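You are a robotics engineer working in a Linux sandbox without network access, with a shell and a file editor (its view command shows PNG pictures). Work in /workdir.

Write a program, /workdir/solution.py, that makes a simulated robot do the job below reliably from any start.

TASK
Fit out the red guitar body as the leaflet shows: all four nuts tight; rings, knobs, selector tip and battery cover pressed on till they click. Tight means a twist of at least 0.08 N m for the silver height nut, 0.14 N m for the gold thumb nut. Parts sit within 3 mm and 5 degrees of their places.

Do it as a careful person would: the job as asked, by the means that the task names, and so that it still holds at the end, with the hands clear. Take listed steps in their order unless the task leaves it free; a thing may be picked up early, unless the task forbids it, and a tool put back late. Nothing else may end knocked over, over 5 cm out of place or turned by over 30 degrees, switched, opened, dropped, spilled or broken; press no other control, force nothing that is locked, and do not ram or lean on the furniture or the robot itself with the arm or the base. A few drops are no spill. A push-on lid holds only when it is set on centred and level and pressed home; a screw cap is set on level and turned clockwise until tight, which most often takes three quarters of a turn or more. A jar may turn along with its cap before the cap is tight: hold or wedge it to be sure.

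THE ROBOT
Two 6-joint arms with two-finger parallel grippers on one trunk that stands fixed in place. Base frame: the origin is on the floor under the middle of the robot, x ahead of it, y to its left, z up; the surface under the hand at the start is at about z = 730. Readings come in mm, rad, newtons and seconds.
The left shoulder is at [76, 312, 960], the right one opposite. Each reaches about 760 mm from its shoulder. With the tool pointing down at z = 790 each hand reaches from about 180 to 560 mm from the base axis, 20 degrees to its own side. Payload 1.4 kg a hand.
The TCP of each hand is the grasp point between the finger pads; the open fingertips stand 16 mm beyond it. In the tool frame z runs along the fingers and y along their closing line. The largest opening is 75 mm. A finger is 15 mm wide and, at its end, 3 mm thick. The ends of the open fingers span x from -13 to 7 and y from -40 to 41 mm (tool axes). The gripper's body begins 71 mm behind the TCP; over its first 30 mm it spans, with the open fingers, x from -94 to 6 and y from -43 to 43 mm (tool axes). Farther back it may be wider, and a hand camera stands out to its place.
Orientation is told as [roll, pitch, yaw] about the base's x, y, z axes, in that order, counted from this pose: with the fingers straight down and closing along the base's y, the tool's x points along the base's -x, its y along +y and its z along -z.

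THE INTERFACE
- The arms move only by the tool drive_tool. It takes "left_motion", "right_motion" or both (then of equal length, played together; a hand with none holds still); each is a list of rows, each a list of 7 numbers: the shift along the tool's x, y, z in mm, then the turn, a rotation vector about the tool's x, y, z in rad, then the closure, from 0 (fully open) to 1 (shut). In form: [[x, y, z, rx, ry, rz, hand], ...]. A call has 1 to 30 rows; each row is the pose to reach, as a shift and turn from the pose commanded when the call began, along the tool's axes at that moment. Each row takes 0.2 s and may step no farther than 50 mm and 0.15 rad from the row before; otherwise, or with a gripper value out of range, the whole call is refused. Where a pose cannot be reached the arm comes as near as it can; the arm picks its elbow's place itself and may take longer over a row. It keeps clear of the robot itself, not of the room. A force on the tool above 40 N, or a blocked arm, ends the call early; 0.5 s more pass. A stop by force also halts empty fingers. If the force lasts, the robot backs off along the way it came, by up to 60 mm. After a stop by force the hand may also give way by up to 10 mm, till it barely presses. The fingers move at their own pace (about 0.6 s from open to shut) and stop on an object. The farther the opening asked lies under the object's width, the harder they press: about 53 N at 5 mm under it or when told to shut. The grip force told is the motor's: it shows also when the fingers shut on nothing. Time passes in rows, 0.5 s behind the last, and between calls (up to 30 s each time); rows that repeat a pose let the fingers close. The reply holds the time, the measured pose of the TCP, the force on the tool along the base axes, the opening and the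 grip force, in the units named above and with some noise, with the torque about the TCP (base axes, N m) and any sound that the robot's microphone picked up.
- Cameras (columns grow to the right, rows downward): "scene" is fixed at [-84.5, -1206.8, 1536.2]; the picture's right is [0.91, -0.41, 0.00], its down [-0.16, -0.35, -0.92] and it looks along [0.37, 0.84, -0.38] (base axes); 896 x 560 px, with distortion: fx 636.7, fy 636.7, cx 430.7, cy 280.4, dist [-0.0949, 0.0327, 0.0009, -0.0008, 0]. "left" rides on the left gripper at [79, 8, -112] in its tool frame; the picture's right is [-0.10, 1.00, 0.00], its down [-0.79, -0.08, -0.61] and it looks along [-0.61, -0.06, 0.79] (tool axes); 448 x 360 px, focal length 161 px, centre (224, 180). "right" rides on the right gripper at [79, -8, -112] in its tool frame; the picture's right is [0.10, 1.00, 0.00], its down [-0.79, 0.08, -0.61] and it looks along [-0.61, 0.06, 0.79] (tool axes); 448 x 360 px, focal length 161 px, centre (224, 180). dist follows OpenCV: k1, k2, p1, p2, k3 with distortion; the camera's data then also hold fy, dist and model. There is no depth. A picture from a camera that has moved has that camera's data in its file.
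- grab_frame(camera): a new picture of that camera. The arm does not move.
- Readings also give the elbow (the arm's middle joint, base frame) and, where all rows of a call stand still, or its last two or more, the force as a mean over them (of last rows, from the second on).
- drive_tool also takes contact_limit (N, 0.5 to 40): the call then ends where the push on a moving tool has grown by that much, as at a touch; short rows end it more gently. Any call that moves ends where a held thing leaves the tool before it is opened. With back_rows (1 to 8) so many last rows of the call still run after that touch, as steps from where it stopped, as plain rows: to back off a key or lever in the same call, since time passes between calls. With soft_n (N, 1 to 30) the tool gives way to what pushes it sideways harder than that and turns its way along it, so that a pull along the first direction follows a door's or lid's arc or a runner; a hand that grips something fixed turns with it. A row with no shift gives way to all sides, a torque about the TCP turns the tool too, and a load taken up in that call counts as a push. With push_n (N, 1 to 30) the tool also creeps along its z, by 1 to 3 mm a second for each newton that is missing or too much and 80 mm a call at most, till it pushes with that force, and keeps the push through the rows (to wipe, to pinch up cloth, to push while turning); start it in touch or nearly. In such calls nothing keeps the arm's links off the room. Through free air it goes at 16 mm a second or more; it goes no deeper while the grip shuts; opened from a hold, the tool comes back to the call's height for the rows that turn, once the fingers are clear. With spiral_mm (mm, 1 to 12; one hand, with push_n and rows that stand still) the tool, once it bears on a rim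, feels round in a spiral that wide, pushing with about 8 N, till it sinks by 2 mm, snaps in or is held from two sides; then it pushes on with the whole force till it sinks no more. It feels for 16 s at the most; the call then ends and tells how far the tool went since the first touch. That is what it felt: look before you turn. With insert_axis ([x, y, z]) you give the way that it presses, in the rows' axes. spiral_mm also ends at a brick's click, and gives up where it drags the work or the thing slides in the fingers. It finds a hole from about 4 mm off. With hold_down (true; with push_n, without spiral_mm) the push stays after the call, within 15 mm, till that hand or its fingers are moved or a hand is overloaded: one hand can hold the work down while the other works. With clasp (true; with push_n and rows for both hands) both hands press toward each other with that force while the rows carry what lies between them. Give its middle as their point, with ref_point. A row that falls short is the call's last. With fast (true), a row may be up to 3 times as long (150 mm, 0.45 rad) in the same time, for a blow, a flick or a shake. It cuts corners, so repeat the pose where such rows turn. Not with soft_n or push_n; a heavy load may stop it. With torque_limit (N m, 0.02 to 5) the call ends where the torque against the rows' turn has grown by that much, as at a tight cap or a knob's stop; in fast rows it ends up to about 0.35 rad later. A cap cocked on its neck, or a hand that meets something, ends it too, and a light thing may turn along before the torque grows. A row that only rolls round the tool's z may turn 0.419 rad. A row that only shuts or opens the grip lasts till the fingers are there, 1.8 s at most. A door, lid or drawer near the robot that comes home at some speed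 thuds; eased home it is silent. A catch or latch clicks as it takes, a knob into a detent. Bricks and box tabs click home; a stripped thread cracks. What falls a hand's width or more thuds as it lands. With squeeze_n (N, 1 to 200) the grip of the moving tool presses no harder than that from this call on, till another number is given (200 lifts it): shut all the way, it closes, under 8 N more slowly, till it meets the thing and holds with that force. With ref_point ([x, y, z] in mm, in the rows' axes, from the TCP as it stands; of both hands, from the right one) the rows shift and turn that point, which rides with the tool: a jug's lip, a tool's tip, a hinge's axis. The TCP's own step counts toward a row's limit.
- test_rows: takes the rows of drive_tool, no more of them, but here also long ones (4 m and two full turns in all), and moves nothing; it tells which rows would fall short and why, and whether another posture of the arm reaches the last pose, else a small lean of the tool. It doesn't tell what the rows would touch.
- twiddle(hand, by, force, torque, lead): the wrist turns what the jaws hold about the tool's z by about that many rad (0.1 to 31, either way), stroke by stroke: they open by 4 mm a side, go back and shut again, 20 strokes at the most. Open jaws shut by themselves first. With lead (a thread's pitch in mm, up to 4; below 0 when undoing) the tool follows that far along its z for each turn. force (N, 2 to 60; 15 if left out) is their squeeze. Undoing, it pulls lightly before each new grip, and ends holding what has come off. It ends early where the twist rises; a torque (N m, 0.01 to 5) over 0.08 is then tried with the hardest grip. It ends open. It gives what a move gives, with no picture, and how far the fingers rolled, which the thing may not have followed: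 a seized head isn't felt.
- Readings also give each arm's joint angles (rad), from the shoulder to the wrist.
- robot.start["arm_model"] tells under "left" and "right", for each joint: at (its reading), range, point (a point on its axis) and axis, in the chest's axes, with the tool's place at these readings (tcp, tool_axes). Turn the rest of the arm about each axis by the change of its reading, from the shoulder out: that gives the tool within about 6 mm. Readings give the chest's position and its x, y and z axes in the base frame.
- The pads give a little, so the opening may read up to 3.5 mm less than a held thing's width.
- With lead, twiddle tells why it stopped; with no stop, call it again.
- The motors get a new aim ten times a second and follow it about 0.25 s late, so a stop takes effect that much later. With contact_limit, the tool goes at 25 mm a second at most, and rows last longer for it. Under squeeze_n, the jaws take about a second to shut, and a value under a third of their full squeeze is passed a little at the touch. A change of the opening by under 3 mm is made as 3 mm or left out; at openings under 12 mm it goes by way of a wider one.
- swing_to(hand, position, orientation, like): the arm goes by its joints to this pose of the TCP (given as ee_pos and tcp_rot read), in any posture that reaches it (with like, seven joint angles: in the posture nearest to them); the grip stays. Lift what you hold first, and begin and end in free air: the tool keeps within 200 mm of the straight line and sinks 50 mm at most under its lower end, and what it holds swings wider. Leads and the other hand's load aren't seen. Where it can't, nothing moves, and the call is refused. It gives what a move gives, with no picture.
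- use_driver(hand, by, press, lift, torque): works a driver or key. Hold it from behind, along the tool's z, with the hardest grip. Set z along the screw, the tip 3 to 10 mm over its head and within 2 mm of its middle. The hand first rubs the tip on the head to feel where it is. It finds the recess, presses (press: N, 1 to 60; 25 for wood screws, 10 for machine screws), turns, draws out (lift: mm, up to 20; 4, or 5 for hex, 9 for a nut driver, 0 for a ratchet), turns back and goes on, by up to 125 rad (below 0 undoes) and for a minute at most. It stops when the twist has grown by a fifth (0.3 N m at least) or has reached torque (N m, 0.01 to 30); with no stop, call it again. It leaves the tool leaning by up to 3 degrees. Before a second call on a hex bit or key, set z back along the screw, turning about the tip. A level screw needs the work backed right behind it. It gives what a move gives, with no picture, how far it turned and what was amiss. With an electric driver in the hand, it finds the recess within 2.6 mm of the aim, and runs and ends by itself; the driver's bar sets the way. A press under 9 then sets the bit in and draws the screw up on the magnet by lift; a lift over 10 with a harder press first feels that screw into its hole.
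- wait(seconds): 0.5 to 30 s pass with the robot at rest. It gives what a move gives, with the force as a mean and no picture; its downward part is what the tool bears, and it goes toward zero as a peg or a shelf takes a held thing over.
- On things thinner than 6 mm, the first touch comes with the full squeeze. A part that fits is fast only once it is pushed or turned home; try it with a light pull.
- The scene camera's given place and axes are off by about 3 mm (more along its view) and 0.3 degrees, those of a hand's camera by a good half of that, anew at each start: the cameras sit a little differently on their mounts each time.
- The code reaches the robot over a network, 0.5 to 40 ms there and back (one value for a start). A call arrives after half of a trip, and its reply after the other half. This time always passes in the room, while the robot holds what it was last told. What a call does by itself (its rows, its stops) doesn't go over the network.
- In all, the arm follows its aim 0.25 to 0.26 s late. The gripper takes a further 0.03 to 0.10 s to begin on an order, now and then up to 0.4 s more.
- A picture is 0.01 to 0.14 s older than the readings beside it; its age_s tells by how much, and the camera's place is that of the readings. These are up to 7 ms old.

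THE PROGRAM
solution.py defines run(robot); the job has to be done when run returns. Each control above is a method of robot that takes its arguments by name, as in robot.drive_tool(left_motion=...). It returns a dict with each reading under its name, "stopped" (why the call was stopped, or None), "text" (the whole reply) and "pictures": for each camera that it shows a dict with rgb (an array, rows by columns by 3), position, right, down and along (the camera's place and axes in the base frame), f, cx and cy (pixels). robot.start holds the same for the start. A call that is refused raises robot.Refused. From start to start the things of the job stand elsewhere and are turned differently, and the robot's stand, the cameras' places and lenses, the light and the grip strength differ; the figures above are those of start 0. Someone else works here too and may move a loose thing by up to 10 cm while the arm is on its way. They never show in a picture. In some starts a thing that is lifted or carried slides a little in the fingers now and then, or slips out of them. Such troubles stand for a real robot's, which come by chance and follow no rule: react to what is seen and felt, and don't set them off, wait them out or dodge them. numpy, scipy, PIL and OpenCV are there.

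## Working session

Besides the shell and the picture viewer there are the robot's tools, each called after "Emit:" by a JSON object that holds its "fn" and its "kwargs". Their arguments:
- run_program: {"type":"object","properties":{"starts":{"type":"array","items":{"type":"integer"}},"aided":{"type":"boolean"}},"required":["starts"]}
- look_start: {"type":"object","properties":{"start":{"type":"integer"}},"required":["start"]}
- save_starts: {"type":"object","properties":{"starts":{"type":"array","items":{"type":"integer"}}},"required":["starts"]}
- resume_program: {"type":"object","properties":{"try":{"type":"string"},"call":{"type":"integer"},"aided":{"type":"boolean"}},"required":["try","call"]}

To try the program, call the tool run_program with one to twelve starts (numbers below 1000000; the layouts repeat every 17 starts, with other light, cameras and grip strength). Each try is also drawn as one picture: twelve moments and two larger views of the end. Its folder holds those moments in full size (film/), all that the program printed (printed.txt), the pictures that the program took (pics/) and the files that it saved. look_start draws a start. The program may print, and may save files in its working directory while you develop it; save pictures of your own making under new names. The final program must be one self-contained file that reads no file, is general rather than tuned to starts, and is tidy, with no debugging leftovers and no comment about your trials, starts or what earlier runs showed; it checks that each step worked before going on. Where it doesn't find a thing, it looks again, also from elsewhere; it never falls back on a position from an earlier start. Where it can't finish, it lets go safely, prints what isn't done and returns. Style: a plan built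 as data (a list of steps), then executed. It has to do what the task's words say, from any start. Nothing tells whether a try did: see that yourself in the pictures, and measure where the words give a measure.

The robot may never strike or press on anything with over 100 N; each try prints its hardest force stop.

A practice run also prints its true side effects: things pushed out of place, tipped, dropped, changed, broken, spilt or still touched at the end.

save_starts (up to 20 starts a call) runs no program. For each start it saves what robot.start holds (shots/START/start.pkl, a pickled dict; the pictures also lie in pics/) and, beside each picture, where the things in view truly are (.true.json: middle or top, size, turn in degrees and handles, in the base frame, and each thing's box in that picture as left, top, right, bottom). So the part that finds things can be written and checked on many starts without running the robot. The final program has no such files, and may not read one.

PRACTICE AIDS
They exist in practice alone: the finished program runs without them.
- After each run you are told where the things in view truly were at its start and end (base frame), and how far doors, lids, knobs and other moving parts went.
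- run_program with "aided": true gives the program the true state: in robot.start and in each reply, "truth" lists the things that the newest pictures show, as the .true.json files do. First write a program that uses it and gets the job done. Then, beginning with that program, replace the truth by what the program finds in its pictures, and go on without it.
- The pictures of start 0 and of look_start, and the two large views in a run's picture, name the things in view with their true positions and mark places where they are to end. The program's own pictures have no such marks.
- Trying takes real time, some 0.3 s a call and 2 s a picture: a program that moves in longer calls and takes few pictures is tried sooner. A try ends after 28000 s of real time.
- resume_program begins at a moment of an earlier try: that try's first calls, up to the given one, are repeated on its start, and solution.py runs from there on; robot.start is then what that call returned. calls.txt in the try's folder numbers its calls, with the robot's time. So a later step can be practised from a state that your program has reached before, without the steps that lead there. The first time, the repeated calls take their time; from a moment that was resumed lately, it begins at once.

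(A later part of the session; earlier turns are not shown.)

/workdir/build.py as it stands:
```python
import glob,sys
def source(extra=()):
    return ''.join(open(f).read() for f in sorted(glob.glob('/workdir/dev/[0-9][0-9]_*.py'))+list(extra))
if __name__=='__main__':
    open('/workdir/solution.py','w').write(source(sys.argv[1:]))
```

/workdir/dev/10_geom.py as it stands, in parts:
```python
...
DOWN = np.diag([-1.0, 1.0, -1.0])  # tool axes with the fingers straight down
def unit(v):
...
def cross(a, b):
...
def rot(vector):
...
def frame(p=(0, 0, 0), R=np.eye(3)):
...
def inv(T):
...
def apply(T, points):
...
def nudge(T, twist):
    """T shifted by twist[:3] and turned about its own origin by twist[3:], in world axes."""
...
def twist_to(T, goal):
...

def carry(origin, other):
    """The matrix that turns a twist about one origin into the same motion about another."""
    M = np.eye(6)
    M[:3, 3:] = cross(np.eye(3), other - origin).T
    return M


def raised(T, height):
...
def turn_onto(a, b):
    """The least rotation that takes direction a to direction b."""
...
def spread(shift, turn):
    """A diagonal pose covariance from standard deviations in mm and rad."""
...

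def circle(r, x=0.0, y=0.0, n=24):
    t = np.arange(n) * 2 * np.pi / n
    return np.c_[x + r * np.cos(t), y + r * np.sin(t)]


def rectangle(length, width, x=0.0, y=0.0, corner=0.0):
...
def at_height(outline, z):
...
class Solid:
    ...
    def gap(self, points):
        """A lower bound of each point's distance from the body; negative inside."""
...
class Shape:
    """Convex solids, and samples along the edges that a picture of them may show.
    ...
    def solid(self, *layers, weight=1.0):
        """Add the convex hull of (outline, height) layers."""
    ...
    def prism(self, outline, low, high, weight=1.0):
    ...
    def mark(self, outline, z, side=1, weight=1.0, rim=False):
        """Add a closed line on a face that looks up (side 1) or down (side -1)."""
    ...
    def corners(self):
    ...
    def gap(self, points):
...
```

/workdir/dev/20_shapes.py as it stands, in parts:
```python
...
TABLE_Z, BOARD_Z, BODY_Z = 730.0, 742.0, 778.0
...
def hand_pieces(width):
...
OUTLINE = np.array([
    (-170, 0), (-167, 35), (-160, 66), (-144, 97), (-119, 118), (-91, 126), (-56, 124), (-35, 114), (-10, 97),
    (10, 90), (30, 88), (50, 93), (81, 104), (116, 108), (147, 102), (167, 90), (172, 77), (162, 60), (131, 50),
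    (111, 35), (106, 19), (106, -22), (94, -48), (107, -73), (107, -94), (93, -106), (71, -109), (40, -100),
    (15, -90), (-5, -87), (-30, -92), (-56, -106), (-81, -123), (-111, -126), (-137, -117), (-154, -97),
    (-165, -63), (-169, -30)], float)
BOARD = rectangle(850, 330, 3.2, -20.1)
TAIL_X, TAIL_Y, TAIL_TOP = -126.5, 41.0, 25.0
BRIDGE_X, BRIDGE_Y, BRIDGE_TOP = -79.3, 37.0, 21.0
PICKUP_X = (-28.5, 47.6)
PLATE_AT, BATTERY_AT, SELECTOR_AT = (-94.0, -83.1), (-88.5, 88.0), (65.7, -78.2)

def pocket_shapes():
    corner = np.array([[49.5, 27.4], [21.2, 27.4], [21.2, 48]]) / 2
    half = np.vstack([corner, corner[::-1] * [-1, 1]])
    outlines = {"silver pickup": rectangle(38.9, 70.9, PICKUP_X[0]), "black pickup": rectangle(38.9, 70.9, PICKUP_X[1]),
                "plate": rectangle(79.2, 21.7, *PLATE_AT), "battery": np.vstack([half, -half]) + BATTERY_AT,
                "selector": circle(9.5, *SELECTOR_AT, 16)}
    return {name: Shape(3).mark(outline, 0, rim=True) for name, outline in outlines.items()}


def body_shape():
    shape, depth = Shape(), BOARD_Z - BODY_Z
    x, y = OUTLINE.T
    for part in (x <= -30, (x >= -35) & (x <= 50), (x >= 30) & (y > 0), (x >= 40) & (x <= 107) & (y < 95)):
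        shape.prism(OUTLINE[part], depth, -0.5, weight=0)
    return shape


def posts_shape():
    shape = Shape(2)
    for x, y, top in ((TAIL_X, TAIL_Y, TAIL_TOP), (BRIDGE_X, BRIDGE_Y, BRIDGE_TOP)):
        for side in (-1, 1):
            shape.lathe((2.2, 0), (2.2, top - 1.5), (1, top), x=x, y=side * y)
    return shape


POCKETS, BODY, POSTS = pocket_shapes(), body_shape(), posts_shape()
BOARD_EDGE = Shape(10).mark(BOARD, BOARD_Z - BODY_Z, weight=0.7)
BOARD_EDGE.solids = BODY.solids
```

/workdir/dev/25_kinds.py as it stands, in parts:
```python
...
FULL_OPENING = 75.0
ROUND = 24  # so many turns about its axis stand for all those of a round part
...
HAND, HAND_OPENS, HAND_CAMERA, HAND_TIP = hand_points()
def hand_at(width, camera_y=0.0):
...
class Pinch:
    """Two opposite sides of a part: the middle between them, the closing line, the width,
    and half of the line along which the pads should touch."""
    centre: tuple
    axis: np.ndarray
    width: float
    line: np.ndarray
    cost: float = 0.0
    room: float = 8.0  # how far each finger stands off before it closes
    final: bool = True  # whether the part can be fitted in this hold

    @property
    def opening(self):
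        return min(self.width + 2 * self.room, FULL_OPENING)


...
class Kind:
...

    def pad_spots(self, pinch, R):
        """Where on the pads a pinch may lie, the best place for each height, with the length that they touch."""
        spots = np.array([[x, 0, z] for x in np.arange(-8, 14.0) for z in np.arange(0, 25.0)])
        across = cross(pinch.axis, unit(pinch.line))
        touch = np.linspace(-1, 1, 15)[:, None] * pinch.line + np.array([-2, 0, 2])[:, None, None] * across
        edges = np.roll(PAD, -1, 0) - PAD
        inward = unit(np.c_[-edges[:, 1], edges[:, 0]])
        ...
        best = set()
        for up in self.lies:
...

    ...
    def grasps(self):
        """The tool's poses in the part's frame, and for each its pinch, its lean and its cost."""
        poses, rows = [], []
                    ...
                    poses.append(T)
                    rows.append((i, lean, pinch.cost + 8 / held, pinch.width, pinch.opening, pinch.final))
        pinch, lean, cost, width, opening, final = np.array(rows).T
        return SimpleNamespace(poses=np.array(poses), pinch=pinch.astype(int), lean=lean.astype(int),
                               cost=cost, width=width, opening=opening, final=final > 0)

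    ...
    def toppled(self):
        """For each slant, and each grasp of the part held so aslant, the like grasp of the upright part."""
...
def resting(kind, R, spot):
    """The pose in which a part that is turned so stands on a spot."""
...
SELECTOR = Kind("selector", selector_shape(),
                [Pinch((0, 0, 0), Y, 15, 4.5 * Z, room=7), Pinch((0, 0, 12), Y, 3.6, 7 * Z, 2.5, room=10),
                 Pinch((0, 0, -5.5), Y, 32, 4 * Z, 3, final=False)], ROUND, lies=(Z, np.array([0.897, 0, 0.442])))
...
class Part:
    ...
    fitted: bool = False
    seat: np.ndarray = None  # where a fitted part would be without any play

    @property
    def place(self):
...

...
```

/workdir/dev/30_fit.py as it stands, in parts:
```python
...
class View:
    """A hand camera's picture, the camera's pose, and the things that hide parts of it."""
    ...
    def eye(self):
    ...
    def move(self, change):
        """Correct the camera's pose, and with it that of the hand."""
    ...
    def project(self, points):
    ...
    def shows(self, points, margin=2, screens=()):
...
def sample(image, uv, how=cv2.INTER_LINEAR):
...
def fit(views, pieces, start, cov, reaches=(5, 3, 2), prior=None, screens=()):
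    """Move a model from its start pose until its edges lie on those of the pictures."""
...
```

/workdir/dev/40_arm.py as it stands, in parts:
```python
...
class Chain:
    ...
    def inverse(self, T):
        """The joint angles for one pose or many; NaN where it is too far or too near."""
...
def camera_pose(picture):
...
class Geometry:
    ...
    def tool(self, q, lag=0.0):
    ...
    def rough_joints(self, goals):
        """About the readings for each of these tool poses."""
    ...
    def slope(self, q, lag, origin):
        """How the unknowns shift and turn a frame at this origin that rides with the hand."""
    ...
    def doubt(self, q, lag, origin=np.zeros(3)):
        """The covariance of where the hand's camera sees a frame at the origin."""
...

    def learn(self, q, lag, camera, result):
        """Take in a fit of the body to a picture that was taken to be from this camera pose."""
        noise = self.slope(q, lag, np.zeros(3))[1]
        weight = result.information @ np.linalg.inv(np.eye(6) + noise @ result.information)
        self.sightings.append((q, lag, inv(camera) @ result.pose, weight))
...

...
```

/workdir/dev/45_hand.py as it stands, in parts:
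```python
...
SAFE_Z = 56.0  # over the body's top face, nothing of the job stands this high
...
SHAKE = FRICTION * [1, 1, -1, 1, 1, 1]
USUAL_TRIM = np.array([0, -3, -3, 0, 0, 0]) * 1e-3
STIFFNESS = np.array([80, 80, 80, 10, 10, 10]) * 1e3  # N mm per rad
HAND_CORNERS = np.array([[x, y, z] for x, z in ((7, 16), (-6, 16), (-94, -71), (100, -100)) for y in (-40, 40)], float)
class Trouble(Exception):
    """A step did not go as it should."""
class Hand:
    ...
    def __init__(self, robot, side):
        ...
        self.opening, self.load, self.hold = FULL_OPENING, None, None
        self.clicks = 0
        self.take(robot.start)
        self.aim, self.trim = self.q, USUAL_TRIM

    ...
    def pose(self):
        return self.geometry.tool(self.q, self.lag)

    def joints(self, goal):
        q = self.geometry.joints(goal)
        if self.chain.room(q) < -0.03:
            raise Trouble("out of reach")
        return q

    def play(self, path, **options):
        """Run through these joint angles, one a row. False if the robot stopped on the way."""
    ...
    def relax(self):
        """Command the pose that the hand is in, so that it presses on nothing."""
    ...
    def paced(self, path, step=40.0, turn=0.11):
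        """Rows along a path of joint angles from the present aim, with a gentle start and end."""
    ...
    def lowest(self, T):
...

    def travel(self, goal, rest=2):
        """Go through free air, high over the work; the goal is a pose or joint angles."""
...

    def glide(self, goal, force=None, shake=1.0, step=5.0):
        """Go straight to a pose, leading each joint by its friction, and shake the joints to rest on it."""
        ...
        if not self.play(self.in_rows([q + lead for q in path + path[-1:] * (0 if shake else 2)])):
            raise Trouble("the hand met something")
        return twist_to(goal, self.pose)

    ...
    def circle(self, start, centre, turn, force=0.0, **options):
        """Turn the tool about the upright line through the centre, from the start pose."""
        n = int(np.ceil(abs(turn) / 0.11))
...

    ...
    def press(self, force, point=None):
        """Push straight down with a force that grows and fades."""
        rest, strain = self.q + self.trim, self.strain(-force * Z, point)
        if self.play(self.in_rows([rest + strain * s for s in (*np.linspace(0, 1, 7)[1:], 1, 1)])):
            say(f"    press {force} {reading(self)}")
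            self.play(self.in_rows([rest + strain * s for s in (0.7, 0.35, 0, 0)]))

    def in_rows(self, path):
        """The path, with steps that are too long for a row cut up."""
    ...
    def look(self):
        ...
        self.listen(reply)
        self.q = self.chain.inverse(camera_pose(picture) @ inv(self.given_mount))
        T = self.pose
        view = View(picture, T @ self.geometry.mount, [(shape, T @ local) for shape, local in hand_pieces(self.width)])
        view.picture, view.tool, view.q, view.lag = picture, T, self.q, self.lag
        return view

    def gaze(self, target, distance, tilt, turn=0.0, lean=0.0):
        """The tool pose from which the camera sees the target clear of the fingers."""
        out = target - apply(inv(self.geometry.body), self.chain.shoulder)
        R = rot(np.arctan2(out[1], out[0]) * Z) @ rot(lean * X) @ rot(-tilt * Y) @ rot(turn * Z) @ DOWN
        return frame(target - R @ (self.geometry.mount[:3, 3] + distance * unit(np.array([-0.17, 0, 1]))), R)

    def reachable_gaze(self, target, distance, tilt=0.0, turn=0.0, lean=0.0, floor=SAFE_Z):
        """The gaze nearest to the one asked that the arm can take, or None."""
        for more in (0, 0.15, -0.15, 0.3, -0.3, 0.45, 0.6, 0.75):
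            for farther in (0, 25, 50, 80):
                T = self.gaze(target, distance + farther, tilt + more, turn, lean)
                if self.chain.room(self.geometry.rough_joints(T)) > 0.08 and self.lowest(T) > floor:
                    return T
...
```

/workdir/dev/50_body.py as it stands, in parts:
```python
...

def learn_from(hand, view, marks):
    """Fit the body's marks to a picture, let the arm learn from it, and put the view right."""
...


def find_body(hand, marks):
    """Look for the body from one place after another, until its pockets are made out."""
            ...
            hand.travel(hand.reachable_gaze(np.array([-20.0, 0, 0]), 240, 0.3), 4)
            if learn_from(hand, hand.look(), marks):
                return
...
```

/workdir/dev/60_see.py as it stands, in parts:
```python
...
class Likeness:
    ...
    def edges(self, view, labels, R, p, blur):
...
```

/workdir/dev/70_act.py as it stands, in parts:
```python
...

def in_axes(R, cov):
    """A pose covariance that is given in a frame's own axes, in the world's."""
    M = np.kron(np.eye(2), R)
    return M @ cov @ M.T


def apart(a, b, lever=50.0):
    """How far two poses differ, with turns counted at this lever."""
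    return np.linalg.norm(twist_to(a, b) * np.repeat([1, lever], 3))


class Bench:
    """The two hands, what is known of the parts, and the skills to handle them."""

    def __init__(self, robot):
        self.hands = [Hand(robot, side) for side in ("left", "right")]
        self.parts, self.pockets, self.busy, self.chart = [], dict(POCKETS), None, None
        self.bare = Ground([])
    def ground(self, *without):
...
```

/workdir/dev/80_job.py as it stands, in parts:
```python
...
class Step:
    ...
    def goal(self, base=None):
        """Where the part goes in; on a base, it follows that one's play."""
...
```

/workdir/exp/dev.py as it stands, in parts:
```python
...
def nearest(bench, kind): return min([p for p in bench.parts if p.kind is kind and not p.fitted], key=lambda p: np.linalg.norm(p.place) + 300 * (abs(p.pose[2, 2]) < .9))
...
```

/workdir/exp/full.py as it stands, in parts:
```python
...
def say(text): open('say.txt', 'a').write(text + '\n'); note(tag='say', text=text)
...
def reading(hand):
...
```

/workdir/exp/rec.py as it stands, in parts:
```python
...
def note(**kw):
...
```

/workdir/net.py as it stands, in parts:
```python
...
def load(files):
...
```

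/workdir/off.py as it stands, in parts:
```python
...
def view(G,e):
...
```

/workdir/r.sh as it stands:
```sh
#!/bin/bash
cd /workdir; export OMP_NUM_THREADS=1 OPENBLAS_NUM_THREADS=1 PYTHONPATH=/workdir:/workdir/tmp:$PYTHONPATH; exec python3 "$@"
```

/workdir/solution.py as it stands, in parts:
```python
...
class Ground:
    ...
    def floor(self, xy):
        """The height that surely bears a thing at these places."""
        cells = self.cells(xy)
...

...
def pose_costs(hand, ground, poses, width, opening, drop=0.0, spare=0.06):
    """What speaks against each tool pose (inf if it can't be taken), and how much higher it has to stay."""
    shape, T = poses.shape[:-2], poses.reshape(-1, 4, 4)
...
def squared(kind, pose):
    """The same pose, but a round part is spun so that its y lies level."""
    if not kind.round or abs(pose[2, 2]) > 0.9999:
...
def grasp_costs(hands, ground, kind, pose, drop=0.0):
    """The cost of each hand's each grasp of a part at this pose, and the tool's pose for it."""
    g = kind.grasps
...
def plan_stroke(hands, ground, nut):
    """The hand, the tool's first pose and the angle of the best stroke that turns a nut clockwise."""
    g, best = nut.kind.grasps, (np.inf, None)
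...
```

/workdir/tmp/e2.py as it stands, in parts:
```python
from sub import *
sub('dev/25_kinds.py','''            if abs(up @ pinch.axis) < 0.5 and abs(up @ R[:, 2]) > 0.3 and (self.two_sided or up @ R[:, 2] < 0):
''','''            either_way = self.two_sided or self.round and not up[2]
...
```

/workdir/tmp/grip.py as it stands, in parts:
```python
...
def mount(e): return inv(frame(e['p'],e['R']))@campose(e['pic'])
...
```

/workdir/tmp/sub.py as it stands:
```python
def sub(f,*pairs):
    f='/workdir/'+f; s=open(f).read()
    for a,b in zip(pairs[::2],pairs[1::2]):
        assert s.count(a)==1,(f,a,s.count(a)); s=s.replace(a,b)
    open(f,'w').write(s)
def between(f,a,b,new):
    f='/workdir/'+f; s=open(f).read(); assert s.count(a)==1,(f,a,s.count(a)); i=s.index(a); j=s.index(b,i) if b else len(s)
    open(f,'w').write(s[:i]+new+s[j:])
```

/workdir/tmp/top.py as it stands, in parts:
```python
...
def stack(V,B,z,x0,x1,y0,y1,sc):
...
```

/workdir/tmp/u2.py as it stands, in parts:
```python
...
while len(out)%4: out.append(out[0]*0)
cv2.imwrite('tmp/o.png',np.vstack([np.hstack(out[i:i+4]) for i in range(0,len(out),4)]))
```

```bash
cd /workdir && cat > tmp/u7.py <<'E'
from lib import *
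import re
ims={}
for f in sorted(glob.glob('data/set_0[01]*')):
    L=int(re.search(r'start(\d+)',f)[1])%17
    D=pickle.load(open(f,'rb')); best=None
    xs,zs=np.meshgrid(np.arange(-235,235,1.3),np.arange(250,-48,-1.3)); P=np.stack([xs,205+(zs+48)*.27,zs],-1)
    acc=None
    for s in D:
        v=View(dict(rgb=cv2.imdecode(s['png'],1),f=s['f'],cx=s['cx'],cy=s['cy']),s['camera'],[(sh,s['tool']@l) for sh,l in hand_pieces(s['width'])])
        w=v.shows(P[::6,::6].reshape(-1,3),4).reshape(P[::6,::6].shape[:2]).astype(np.float32)
        sc=w[18:].mean()/np.linalg.norm(v.eye-[0,230,50])
        if best is None or sc>best[0]: best=(sc,sample(v.pixels,v.project(P)[0]))
    if L not in ims or best[0]>ims[L][0]: ims[L]=best
out=[cv2.putText(ims[L][1].astype(np.uint8)[50:,:,::-1].copy(),str(L),(2,20),0,.7,(0,0,255),2) for L in sorted(ims)]
while len(out)%4: out.append(out[0]*0)
cv2.imwrite('tmp/o.png',np.vstack([np.hstack(out[i:i+4]) for i in range(0,len(out),4)]))
E
./r.sh tmp/u7.py
```

```text
(no output)
```

View /workdir/tmp/o.png

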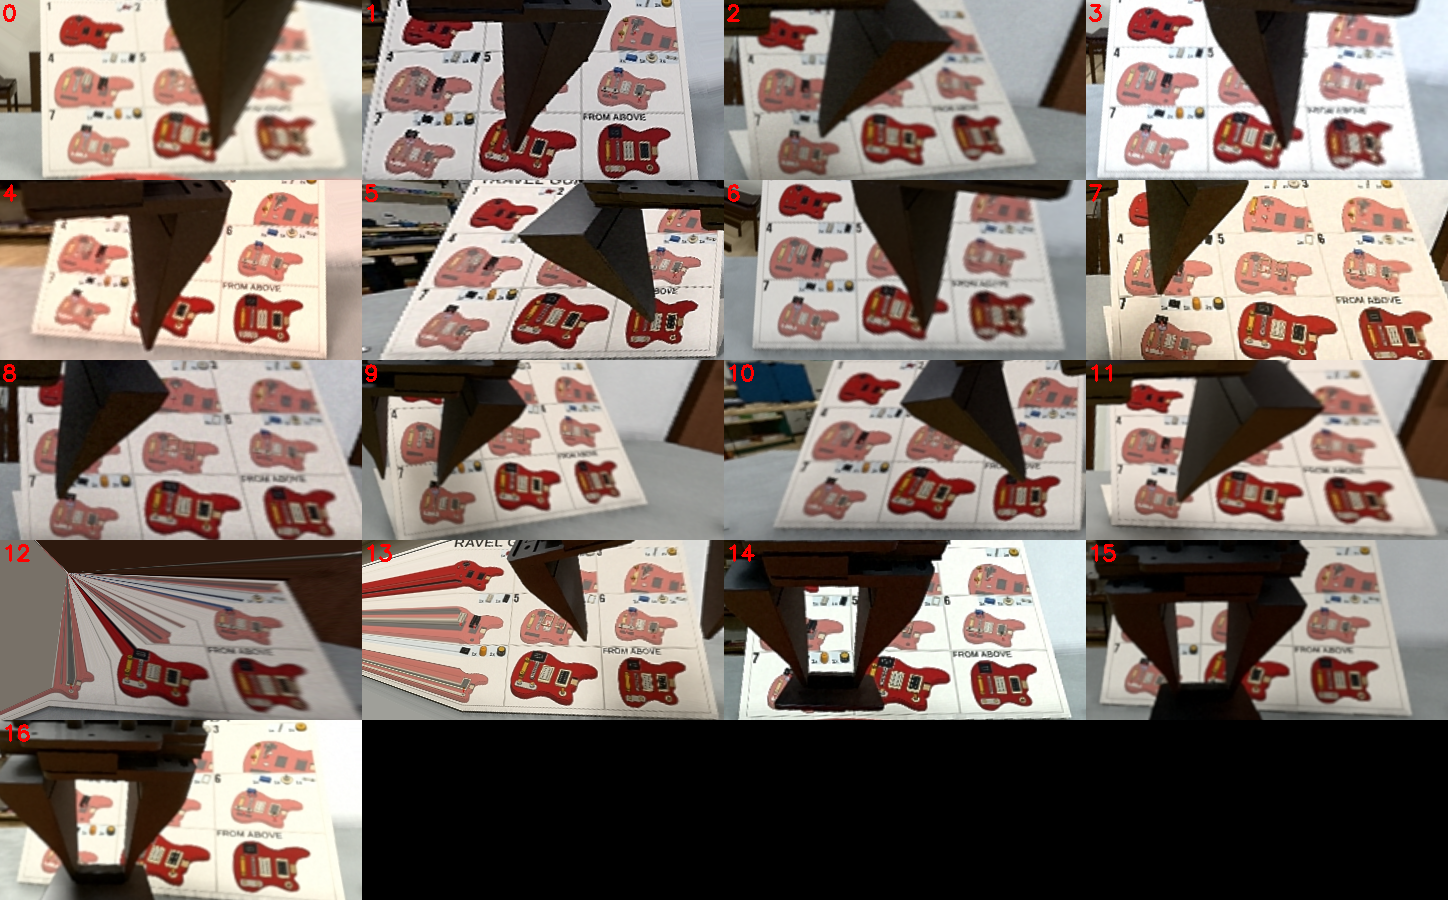

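```bash
cd /workdir && cat > tmp/u8.py <<'E'
from lib import *
c=[]
for f in sorted(glob.glob('data/set_0[12][18]*')):
    for s in pickle.load(open(f,'rb')):
        v=View(dict(rgb=np.zeros((360,448,3),np.uint8),f=s['f'],cx=s['cx'],cy=s['cy']),s['camera'],[(sh,s['tool']@l) for sh,l in hand_pieces(s['width'])])
        P=np.array([[x,232,z] for x in (90,140,190) for z in (30,60,90)],float)
        if v.shows(P,4).all():
            uv=v.project(P)[0]; c.append((cv2.contourArea(cv2.convexHull(uv.astype(np.float32))),s))
    c=sorted(c,key=lambda a:-a[0])[:40]
out=[]
for a,s in c[::10]:
    v=View(dict(rgb=cv2.imdecode(s['png'],1),f=s['f'],cx=s['cx'],cy=s['cy']),s['camera'])
    xs,zs=np.meshgrid(np.arange(50,230,.28),np.arange(110,0,-.28)); P=np.stack([xs,205+(zs+48)*.27,zs],-1)
    out.append(np.clip(sample(v.pixels,v.project(P)[0],cv2.INTER_CUBIC),0,255).astype(np.uint8)[...,::-1])
cv2.imwrite('tmp/o.png',np.vstack([np.hstack(out[:2]),np.hstack(out[2:])]))
E
./r.sh tmp/u8.py
```

```text
(no output)
```

View /workdir/tmp/o.png

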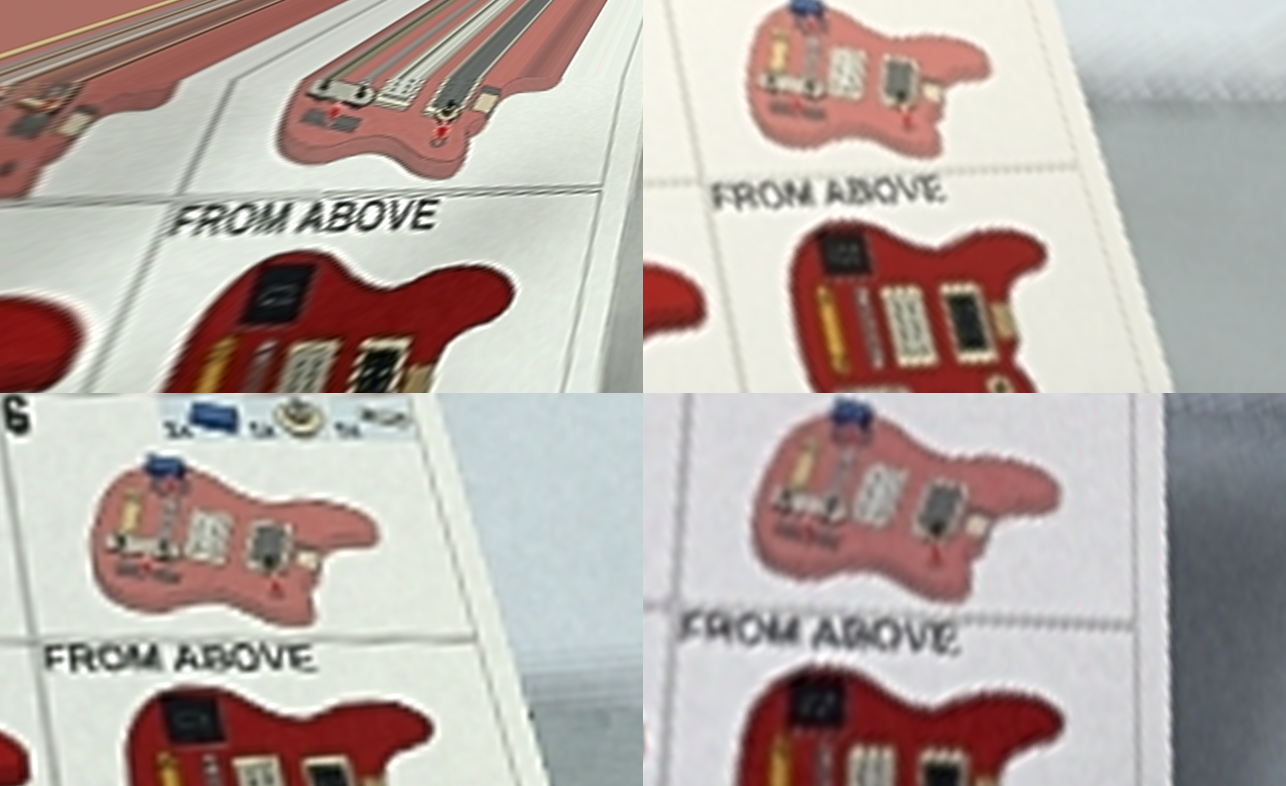

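```bash
cd /workdir && cp -r dev dev_ctx6 && cat > tmp/e3.py <<'E'
from sub import *
# ---- shapes
between('dev/20_shapes.py','def pocket_shapes():','def posts_shape():','''def pocket_shapes():
    """Each pocket's rim, and the hollow under it."""
    def pocket(rim, depth, *hollows):
        hollow = Shape()
        for outline in hollows or [rim]:
            hollow.prism(outline, -depth, 1, weight=0)
        return Shape(3).mark(rim, 0, rim=True), hollow
    corner = np.array([[49.5, 27.4], [21.2, 27.4], [21.2, 48]]) / 2
    half = np.vstack([corner, corner[::-1] * [-1, 1]])
    return {"silver pickup": pocket(rectangle(38.9, 70.9, PICKUP_X[0]), 14),
            "black pickup": pocket(rectangle(38.9, 70.9, PICKUP_X[1]), 14),
            "plate": pocket(rectangle(79.2, 21.7, *PLATE_AT), 17),
            "battery": pocket(np.vstack([half, -half]) + BATTERY_AT, 22.5,
                              rectangle(49.5, 27.4, *BATTERY_AT), rectangle(21.2, 48, *BATTERY_AT)),
            "selector": pocket(circle(9.5, *SELECTOR_AT, 16), 18)}


class Body(Shape):
    """The guitar body, which hides what lies behind it or in it, except through its pockets."""

    def __init__(self):
        super().__init__()
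        x, y = OUTLINE.T
        for part in (x <= -30, (x >= -35) & (x <= 50), (x >= 30) & (y > 0), (x >= 40) & (x <= 107) & (y < 95)):
            self.prism(OUTLINE[part], BOARD_Z - BODY_Z, -0.5, weight=0)

    def blocks(self, points, eye):
        hidden = super().blocks(points, eye)
        under = points[hidden]
        crossing = under + (eye - under) * (-under[:, 2:] / (eye[2] - under[:, 2:]))
        hidden[hidden] = np.min([hollow.gap(crossing) for hollow in HOLLOWS], 0) > 0
        return hidden


''')
sub('dev/20_shapes.py','''POCKETS, BODY, POSTS = pocket_shapes(), body_shape(), posts_shape()
''','''POCKETS = {name: rim for name, (rim, _) in pocket_shapes().items()}
HOLLOWS = [hollow for _, hollow in pocket_shapes().values()]
BODY, POSTS = Body(), posts_shape()
BODY_PLAY = spread([1.5, 1.5, 0.05], [1e-4, 1e-4, 0.008])  # how far the body shifts between its pegs
''','''BOARD = rectangle(850, 330, 3.2, -20.1)
''','''BOARD, TABLE = rectangle(850, 330, 3.2, -20.1), rectangle(1400, 470, 0, 15)
LEAFLET_X, LEAFLET_Y, LEAFLET_SLOPE = 240, 198, 3.0  # the room that the leaflet takes as it leans behind the board
''','''BOARD_EDGE.solids = BODY.solids
''','''BOARD_EDGE.solids = BODY.solids
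LEAFLET = Shape().solid((rectangle(2 * LEAFLET_X, 100, 0, LEAFLET_Y + 50), TABLE_Z - BODY_Z),
                        (rectangle(2 * LEAFLET_X, 10, 0, LEAFLET_Y + 95), 280), weight=0)
''')
# ---- kinds
sub('dev/25_kinds.py','''    room: float = 8.0  # how far each finger stands off before it closes
    final: bool = True  # whether the part can be fitted in this hold

    @property
    def opening(self):
        return min(self.width + 2 * self.room, FULL_OPENING)
''','''    final: bool = True  # whether the part can be fitted in this hold
''','''pinch.width, pinch.opening, pinch.final))
        pinch, lean, cost, width, opening, final = np.array(rows).T''','''pinch.width, pinch.final))
        pinch, lean, cost, width, final = np.array(rows).T''','cost=cost, width=width, opening=opening, final=final > 0)','cost=cost, width=width, final=final > 0)',
'''[Pinch((0, 0, 0), Y, 15, 4.5 * Z, room=7), Pinch((0, 0, 12), Y, 3.6, 7 * Z, 2.5, room=10),''','''[Pinch((0, 0, 0), Y, 15, 4.5 * Z), Pinch((0, 0, 12), Y, 3.6, 7 * Z, 2.5),''',
'''    def pad_spots(self, pinch, R):''','''    def nearest(self, pose, other):
        """Of the poses that leave the part lying as it does, the one nearest to the other."""
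        best = min(pose @ self.alike, key=lambda T: apart(T, other))
        return frame(pose[:3, 3], turn_onto(other[:3, 2], best[:3, 2]) @ other[:3, :3]) if self.round else best

    def pad_spots(self, pinch, R):''',
'''    seat: np.ndarray = None  # where a fitted part would be without any play
''','''    seat: np.ndarray = None  # where a fitted part would be without any play
    turned: float = 0.0  # how far a nut has been turned on its post
''')
sub('dev/10_geom.py','''def carry(origin, other):''','''def apart(a, b, lever=50.0):
    """How far two poses differ, with turns counted at this lever."""
    return np.linalg.norm(twist_to(a, b) * np.repeat([1, lever], 3))


def levelled(T, height):
    """T without its tilt, at this height."""
    return frame([*T[:2, 3], height], rot(np.arctan2(T[1, 0], T[0, 0]) * Z))


def carry(origin, other):''','''def circle(r, x=0.0''','''def in_axes(R, cov):
    """A pose covariance that is given in a frame's own axes, in the world's."""
    M = np.kron(np.eye(2), R)
    return M @ cov @ M.T


def circle(r, x=0.0''')
# ---- arm
sub('dev/40_arm.py','''    def learn(self, q, lag, camera, result):
        """Take in a fit of the body to a picture that was taken to be from this camera pose."""
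        noise = self.slope(q, lag, np.zeros(3))[1]
''','''    def learn(self, q, lag, camera, result, play):
        """Take in a fit of marks that have this play to a picture that was taken to be from this camera pose."""
        noise = self.slope(q, lag, np.zeros(3))[1] + play
''')
# ---- hand
sub('dev/45_hand.py','np.array([0, -3, -3, 0, 0, 0]) * 1e-3','np.array([0, -4, -6, 1, 0, 0]) * 1e-3',
'''        self.clicks = 0
''','''        self.clicks, self.ground = 0, None
        self.bias = np.eye(4)  # what the last picture added to the pose that the geometry gives
''','''        return self.geometry.tool(self.q, self.lag)

    def joints(self, goal):
        q = self.geometry.joints(goal)
        if self.chain.room(q) < -0.03:
            raise Trouble("out of reach")
        return q
''','''        return self.bias @ self.geometry.tool(self.q, self.lag)

    @property
    def shoulder(self):
        return apply(inv(self.geometry.body), self.chain.shoulder)

    def joints(self, goal):
        """The joint angles for a pose; at the end of the arm's reach the tool leans a little to get there."""
        axis = unit(cross(goal[:3, 3] - self.shoulder, Z))
        for lean in np.arange(0, 0.3, 0.005):
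            q = self.geometry.joints(inv(self.bias) @ nudge(goal, np.r_[0, 0, 0, lean * axis]))
            if q[2] > 0.49 and self.chain.room(q) > -0.1:
                return np.clip(q, self.chain.low + 0.035, self.chain.high - 0.035)
        raise Trouble("a pose was out of reach")
''')
between('dev/45_hand.py','    def travel(self, goal, rest=2):','    def glide(','''    def headroom(self, T, floor=SAFE_Z):
        """How far the hand at this pose stays over a floor and over the things that stand fixed on the bench."""
        above = self.ground.clearance(self.geometry, T[None], self.opening)[1, 0] if self.ground else np.inf
        return min(self.lowest(T) - floor, above)

    def travel(self, goal, rest=2):
        """Go through free air, high over the work; the goal is a pose or joint angles."""
        far = goal.ndim == 1 or np.linalg.norm(twist_to(self.pose, goal) * [1, 1, 0, 60, 60, 60]) > 30
        if far:
            self.bias = np.eye(4)
        end, path = goal if goal.ndim == 1 else self.joints(goal), []
        for q in np.linspace(self.aim, end, 13 * far):
            T = self.geometry.tool(q)
            with contextlib.suppress(Trouble):
                path.append(q if self.headroom(T) > 0 else self.joints(raised(T, -self.headroom(T))))
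        if not self.play(self.paced(path + [end]) + [end] * rest):
            raise Trouble("the arm was stopped on its way")
        if far and rest:
            self.relax()

    def rise(self, height):
        self.glide(raised(self.pose, height), shake=0, step=8)

''')
sub('dev/45_hand.py','''            raise Trouble("the hand met something")
        return twist_to(goal, self.pose)''','''            raise Trouble("the hand was stopped")
        return twist_to(goal, self.pose)''','''            raise Trouble("the hand met something")''','''            raise Trouble("the hand was stopped")''',
'''        """Turn the tool about the upright line through the centre, from the start pose."""''','''        """Turn the tool about the upright line through the centre, from the start pose. False if it was stopped."""''',
'''        """Push straight down with a force that grows and fades."""
        rest, strain = self.q + self.trim, self.strain(-force * Z, point)
        if self.play(self.in_rows([rest + strain * s for s in (*np.linspace(0, 1, 7)[1:], 1, 1)])):
            say(f"    press {force} {reading(self)}")
            self.play(self.in_rows([rest + strain * s for s in (0.7, 0.35, 0, 0)]))
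''','''        """Push straight down with a force that grows and fades; gives the force that was read."""
        rest, strain = self.q + self.trim, self.strain(-force * Z, point)
        if not self.play(self.in_rows([rest + strain * s for s in (*np.linspace(0, 1, 7)[1:], 1, 1)])):
            return np.inf
        felt = np.linalg.norm(self.reply[self.side + "_ft_force"])
        say(f"    press {force} {reading(self)}")
        self.play(self.in_rows([rest + strain * s for s in (0.7, 0.35, 0, 0)]))
        return felt
''','''        self.q = self.chain.inverse(camera_pose(picture) @ inv(self.given_mount))
''','''        self.q, self.bias = self.chain.inverse(camera_pose(picture) @ inv(self.given_mount)), np.eye(4)
''','''        view.picture, view.tool, view.q, view.lag = picture, T, self.q, self.lag
''','''        view.tool = T
''','''        out = target - apply(inv(self.geometry.body), self.chain.shoulder)
''','''        out = target - self.shoulder
''','''> 0.08 and self.lowest(T) > floor:''','''> 0.08 and self.headroom(T, floor) > 0:''',
'''        for more in (0, 0.15, -0.15, 0.3, -0.3, 0.45, 0.6, 0.75):
            for farther in (0, 25, 50, 80):''','''        for more in (0, 0.15, -0.15, 0.3, -0.3, 0.45, 0.6, 0.75, 0.9):
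            for farther in (0, 25, 50, 80):''')
between('dev/50_body.py','def learn_from(','def find_body(','''def learn_from(hand, view, marks, screens=(), expected=np.eye(4), play=0.0):
    """Fit marks to a picture, let the arm learn from it, and put the view and the hand into the marks' frame.

    Gives the marks' pose, or None if they were not made out; they are then taken to be as expected.
    """
    geometry, found = hand.geometry, None
    cov = geometry.doubt(hand.q, hand.lag) + play
    starts = [expected]
    if not geometry.sightings:
        starts = [frame([x, y, 0], rot(yaw * Z)) for x in (-12, 0, 12) for y in (-12, 0, 12) for yaw in (-0.07, 0, 0.07)]
    reaches = (8, 6, 4, 3, 2) if len(geometry.sightings) < 6 else (5, 3, 2)
    result = max((fit([view], marks, T, cov, reaches, expected, screens) for T in starts), key=lambda r: r.score * r.amount)
    note(tag="marks", score=result.score, amount=result.amount, pose=result.pose, play=np.ndim(play))
    if result.score > 0.5 and result.amount > (20 if geometry.sightings else 90):
        geometry.learn(hand.q, hand.lag, view.pose, result, play)
        change = hand.pose @ inv(view.tool)
        view.move(change)
        cov = geometry.doubt(hand.q, hand.lag) + play
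        found = fit([view], marks, change @ result.pose, cov, (3, 2), expected, screens).pose
    hand.bias = inv(expected if found is None else found)
    view.move(hand.bias)
    return found


''')
sub('dev/50_body.py','if learn_from(hand, hand.look(), marks):','if learn_from(hand, hand.look(), marks) is not None:')
E
./r.sh tmp/e3.py; cat > dev/55_plan.py <<'E'


# ---------------------------------------------------------------- planning grasps

PEGS = [(-180, 10), (-145, -120), (2, -97), (88, -114)]
STANDS = [(247, -45, 16, 0), (322, -50, 8, 0)]  # x, y, radius, top
STOPS = [(330, 0), (350, 120), (350, -120), (400, 230), (400, -230), (430, 340), (430, -340)]  # in the base frame
NEAREST = 295.0  # nothing is set down nearer to the robot than this
TRUNK_X = 165.0  # the hands stay farther ahead than this
MOVE_COST = 5.0
LEAST_ROOM = 4.5  # how far each finger has to stand off a part before it closes
GRAZE = 1.5  # how far a grasp may eat into the margins if there is no better one
NUT_ROOM = 6.0  # how far each finger stands off a nut between strokes


class Ground:
    """The height of whatever the hand must keep off, as a map, and the tool poses that have failed."""

    CELL, CORNER, SIZE = 1.5, np.array([-690.0, -480.0]), (920, 560)

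    def __init__(self, parts, failed=()):
        self.failed = failed
        self.map = np.full(self.SIZE[::-1], TABLE_Z - BODY_Z, np.float32)
        self.add(BOARD, BOARD_Z - BODY_Z)
        self.add(OUTLINE, 0)
        for body in (body for hollow in HOLLOWS for body in hollow.solids):
            self.add(body.corners[:, :2], body.corners[:, 2].min(), np.minimum)
        for x, y, r, top in [(x, y, 8, -12) for x, y in PEGS] + STANDS:
            self.add(circle(r, x, y), top)
        for y in range(LEAFLET_Y - 10, 300, 5):
            self.add(rectangle(2 * LEAFLET_X, 200, 0, y + 100), (y - LEAFLET_Y) * LEAFLET_SLOPE)
        for shape, T in [(POSTS, np.eye(4))] + [(part.kind.shape, part.pose) for part in parts]:
            for body in shape.solids:
                points = apply(T, body.corners)
                self.add(points[:, :2], points[:, 2].max())
        self.eroded = cv2.erode(self.map, np.ones((3, 3), np.uint8))
        self.maps = np.array([cv2.dilate(self.map, cv2.getStructuringElement(cv2.MORPH_ELLIPSE, (n, n))) + margin
                              for n, margin in ((5, 1.5), (3, 0.8), (13, 4.0), (7, 0.8))])

    def cells(self, xy):
        return np.clip(((xy - self.CORNER) / self.CELL).round(), 0, np.subtract(self.SIZE, 1)).astype(np.int32)

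    def add(self, points, top, merge=np.maximum):
        cells = cv2.convexHull(self.cells(points))[:, 0]
        (i, j), (k, m) = cells.min(0), cells.max(0) + 1
        window = self.map[j:m, i:k]
        inside = cv2.fillPoly(np.zeros(window.shape, np.uint8), [cells - [i, j]], 1) > 0
        window[inside] = merge(window[inside], top)

    def height(self, xy):
        cells = self.cells(xy)
        return self.map[cells[..., 1], cells[..., 0]]

    def floor(self, xy):
        """The height that surely bears a thing at these places."""
        cells = self.cells(xy)
        return self.eroded[cells[..., 1], cells[..., 0]]

    def clearance(self, geometry, poses, width):
        """How far each pose of a hand that is open so wide stays above everything: with scant and with ample margins."""
        points = hand_at(width, geometry.mount[1, 3]) @ poses[:, :3, :3].transpose(0, 2, 1) + poses[:, None, :3, 3]
        i, j = self.cells(points[..., :2]).transpose(2, 0, 1)
        return np.array([(points[..., 2] - self.maps[HAND_TIP + ample, j, i]).min(1) for ample in (0, 2)])

    def opening(self, geometry, tool, width):
        """The widest useful opening round a part for which there is room."""
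        widths = np.minimum(width + 2 * np.linspace(LEAST_ROOM, 9, 4), FULL_OPENING)
        above = np.minimum(self.clearance(geometry, np.array([tool] * len(widths)), widths)[0], 0)
        return widths[np.minimum.accumulate(above) >= above[0] - 0.3].max()

    def rests(self, kind, body):
        """Poses in which a part could be set down on the board, clear of other things and near the robot."""
        room = cv2.distanceTransform((self.map == BOARD_Z - BODY_Z).astype(np.uint8), cv2.DIST_L2, 3) * self.CELL
        xy = np.stack(np.meshgrid(*[np.arange(0, n, 4) for n in self.SIZE]), -1).reshape(-1, 2) * self.CELL + self.CORNER
        ahead = apply(body, at_height(xy, 0))[:, :2]
        worth = np.where(ahead[:, 0] > NEAREST, 4 * np.minimum(room[::4, ::4].ravel(), kind.radius + 30), -np.inf)
        for i in {(worth - np.linalg.norm(ahead - anchor, axis=1)).argmax() for anchor in STOPS}:
            for up in kind.rests:
                for yaw in np.arange(1 if kind.round and up[2] else 8) * np.pi / (8 if up[2] else 4):
                    pose = resting(kind, rot(yaw * Z) @ turn_onto(up, Z), np.r_[xy[i], BOARD_Z - BODY_Z])
                    cells = self.cells(apply(pose, kind.shape.edges[:, :3])[:, :2])
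                    if room[cells[:, 1], cells[:, 0]].min() > 6:
                        yield pose


def pose_costs(hand, ground, poses, width, drop=0.0, graze=GRAZE, spare=0.06, room=LEAST_ROOM, cant_limit=0.6):
    """What speaks against each tool pose (inf if it can't be taken), and how much higher it has to stay."""
    shape, T = poses.shape[:-2], poses.reshape(-1, 4, 4)
    width, body = np.broadcast_to(width, shape).ravel(), hand.geometry.body
    cost, lift = np.full(len(T), np.inf), np.zeros(len(T))
    cant, tilt = np.abs(T[:, 2, 1]), np.arccos(np.clip(-T[:, 2, 2], -1, 1))
    ahead = (body[0] @ T[..., :3] @ HAND_CORNERS.T).min(1) + T[..., 3] @ body[0]
    i = np.flatnonzero((cant < cant_limit) & (tilt < 1.25) & (ahead > TRUNK_X))
    slack = np.min([hand.chain.room(hand.geometry.rough_joints(frame(z * Z) @ T[i])) for z in (0, 30)], 0)
    i, slack = i[slack > spare], slack[slack > spare]
    openings = (width[i], np.minimum(width[i] + 2 * room, FULL_OPENING))
    scant, ample = np.min([ground.clearance(hand.geometry, T[i], w) for w in openings], 0)
    lift[i] = np.clip(-scant, 0, drop)
    short = np.maximum(-scant - drop, 0)
    total = 0.06 / np.minimum(slack, 0.3) + 1.5 * tilt[i] ** 2 + 6 * cant[i] ** 2 + 0.3 * lift[i] + 1.5 * short
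    total += 0.3 / (1 + np.maximum(scant, 0)) + 0.4 * np.clip(-ample - lift[i], 0, 4)
    for F in ground.failed:
        turned = (1 - np.abs(T[i, :3, 1] @ F[:3, 1])) / 0.1 + (1 - T[i, :3, 2] @ F[:3, 2]) / 0.03
        total += 2.5 * np.exp(-((T[i, :3, 3] - F[:3, 3]) ** 2).sum(1) / 20 ** 2 - turned)
    cost[i] = np.where(short <= graze, total, np.inf)
    return cost.reshape(shape), lift.reshape(shape)


def squared(kind, pose):
    """The same pose, but a round part is spun so that its y lies level."""
    if not kind.round or abs(pose[2, 2]) > 0.9999:
        return pose
    y = unit(cross(Z, pose[:3, 2]))
    return frame(pose[:3, 3], np.c_[cross(y, pose[:3, 2]), y, pose[:3, 2]])


def grasp_costs(hands, ground, kind, pose, **limits):
    """The cost of each hand's each grasp of a part at this pose, and the tool's pose for it."""
    g = kind.grasps
    T = (squared(kind, pose) @ kind.alike)[:, None] @ g.poses
    cost = np.array([pose_costs(hand, ground, T, g.width, **limits)[0] for hand in hands])
    return cost.min(1), T[cost.argmin(1), np.arange(len(g.cost))]


@dataclass
class Move:
    """One pick and place: the hand, the tool's pose at the part, the width of the hold, and where the part goes."""
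    hand: "Hand"
    tool: np.ndarray
    width: float
    target: np.ndarray
    final: bool


def plan_move(hands, ground, part, step, goal, taker=None, move_cost=MOVE_COST):
    """The first move of the cheapest way to bring a part to its goal, with stops on the board if need be."""
    kind, g = part.kind, part.kind.grasps
    take, tools = grasp_costs(hands, ground, kind, part.pose)
    take = take + g.cost + [[0 if taker in (None, hand) else 2] for hand in hands]
    leaning = np.arccos(np.clip(np.abs(g.poses[:, 2, 2]) if kind.two_sided else -g.poses[:, 2, 2], -1, 1))
    there = grasp_costs(hands, ground, kind, goal, drop=step.drop, graze=0.2)[0]
    onward = np.where(g.final, 1.5 * there + g.cost + (18 if step.clicks else 9) * leaning ** 2, np.inf)
    ways = [(take + onward + (0 if part.upright else np.inf), None)]
    stops = []
    if np.isfinite(take.min()) and ways[0][0].min() > move_cost + 3:
        for pose in ground.rests(kind, hands[0].geometry.body):
            cost = grasp_costs(hands, ground, kind, pose)[0]
            aslant = np.min([cost[:, like] + 0.4 * abs(slant) for slant, like in kind.toppled.items()], 0)
            stops.append((pose, cost + g.cost, aslant if pose[2, 2] > 0.9 else cost + 3))
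        between = np.full_like(onward, np.inf)
        for _ in range(4 if stops else 0):
            totals = np.array([put + (again + (np.minimum(onward, between) if pose[2, 2] > 0.9 else between)).min()
                               for pose, again, put in stops]) + move_cost
            between = totals.min(0)
            ways.append((take + between, totals.argmin(0)))
    cost, which = min(ways, key=lambda way: way[0].min())
    say(f"    plan {cost.min():.1f} take {take.min():.1f} onward {onward.min():.1f} stops {len(stops)}")
    if not np.isfinite(cost.min()):
        return None
    h, j = np.unravel_index(cost.argmin(), cost.shape)
    return Move(hands[h], tools[h, j], g.width[j], goal if which is None else stops[which[h, j]][0], which is None)


def plan_stroke(hands, ground, nut):
    """The hand, the tool's first pose and the angle of the best stroke that turns a nut clockwise."""
    g, best = nut.kind.grasps, (np.inf, None)
    tools = (nut.seat @ nut.kind.alike[:ROUND])[::-1, None] @ g.poses
    for hand in hands:
        worst = cost = pose_costs(hand, ground, tools, g.width, graze=0.2, spare=0.08, room=NUT_ROOM)[0]
        for steps in range(1, ROUND // 2 + 1):
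            worst = np.maximum(worst, np.roll(cost, -steps, 0))
            total = worst + 1.5 * g.cost + 12 / steps
            if total.min() < best[0]:
                best = (total.min(), (hand, tools[np.unravel_index(total.argmin(), total.shape)], 2 * np.pi * steps / ROUND))
    return best[1]


def top_of(part, side=np.zeros(3)):
    """A point on a part's top face, as near to its middle (shifted to this side) as may be."""
    points, normals = apply(part.pose, part.kind.skin), unit(part.kind.facing) @ part.pose[2, :3]
    points = points[normals > normals.max() - 0.1]
    points = points[part.kind.shape.gap(apply(inv(part.pose), points + 6 * Z)) > 3]
    far = np.linalg.norm((points - part.place - side)[:, :2], axis=1)
    first = points[(far - 0.5 * points[:, 2]).argmin()]
    return points[np.linalg.norm(points - first, axis=1) < 6].mean(0)


def plan_touch(hands, ground, point, shift=np.zeros(3)):
    """The cost, the hand and the tool's pose with which shut fingers best touch a point and follow it by a shift."""
    best, tips = (np.inf, None, None), np.array([[-7.5, 0, 16], [0, 0, 16], [7, 0, 16]])
    for hand in hands:
        axis, tools = unit(cross(point - hand.shoulder, Z)), []
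        for lean, aside, yaw in itertools.product(np.arange(0, 1.1, 0.17), (-0.5, 0, 0.5), np.arange(16) * np.pi / 8):
            R = rot(lean * rot(aside * Z) @ axis) @ rot(yaw * Z) @ DOWN
            tools.append(frame(point - R @ tips[(tips @ R[2] + [0.5, 0, 0.5]).argmin()], R))
        cost = np.max([pose_costs(hand, ground, frame(shift * share + Z) @ np.array(tools), 0.0, room=0, cant_limit=0.9)[0]
                       for share in ((0, 0.25, 0.5, 0.75, 1) if shift.any() else (0,))], 0)
        best = min(best, (cost.min(), hand, tools[cost.argmin()]), key=lambda entry: entry[0])
    return best


def plan_slide(hands, ground, part):
    """The shift by which a part that can't be taken where it lies is best slid over the bench, or None."""
    best, point, skin = (np.inf, None), top_of(part), apply(part.pose, part.kind.skin)
    for length, heading in itertools.product((15, 35, 70, 150), np.arange(12) * np.pi / 6):
        shift = length * rot(heading * Z) @ X
        swept, end = skin + np.linspace(0, 1, 12)[1:, None, None] * shift, part.place + shift
        on_table = abs(end[0]) < TABLE[:, 0].max() - 60 and end[1] > min(TABLE[:, 1].min() + 40, part.place[1] - 1)
        if on_table and (ground.floor(swept[..., :2]) < swept[..., 2] + 2).all():
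            take = (grasp_costs(hands, ground, part.kind, frame(shift) @ part.pose)[0] + part.kind.grasps.cost).min()
            cost = min(take, 10 + min(np.linalg.norm(end - hand.shoulder) for hand in hands) / 15) + length / 60
            if cost < best[0]:
                cost += plan_touch(hands, ground, point, shift)[0]
                best = min(best, (cost, shift), key=lambda entry: entry[0])
    return best[1]
E
```

```text
(no output)
```

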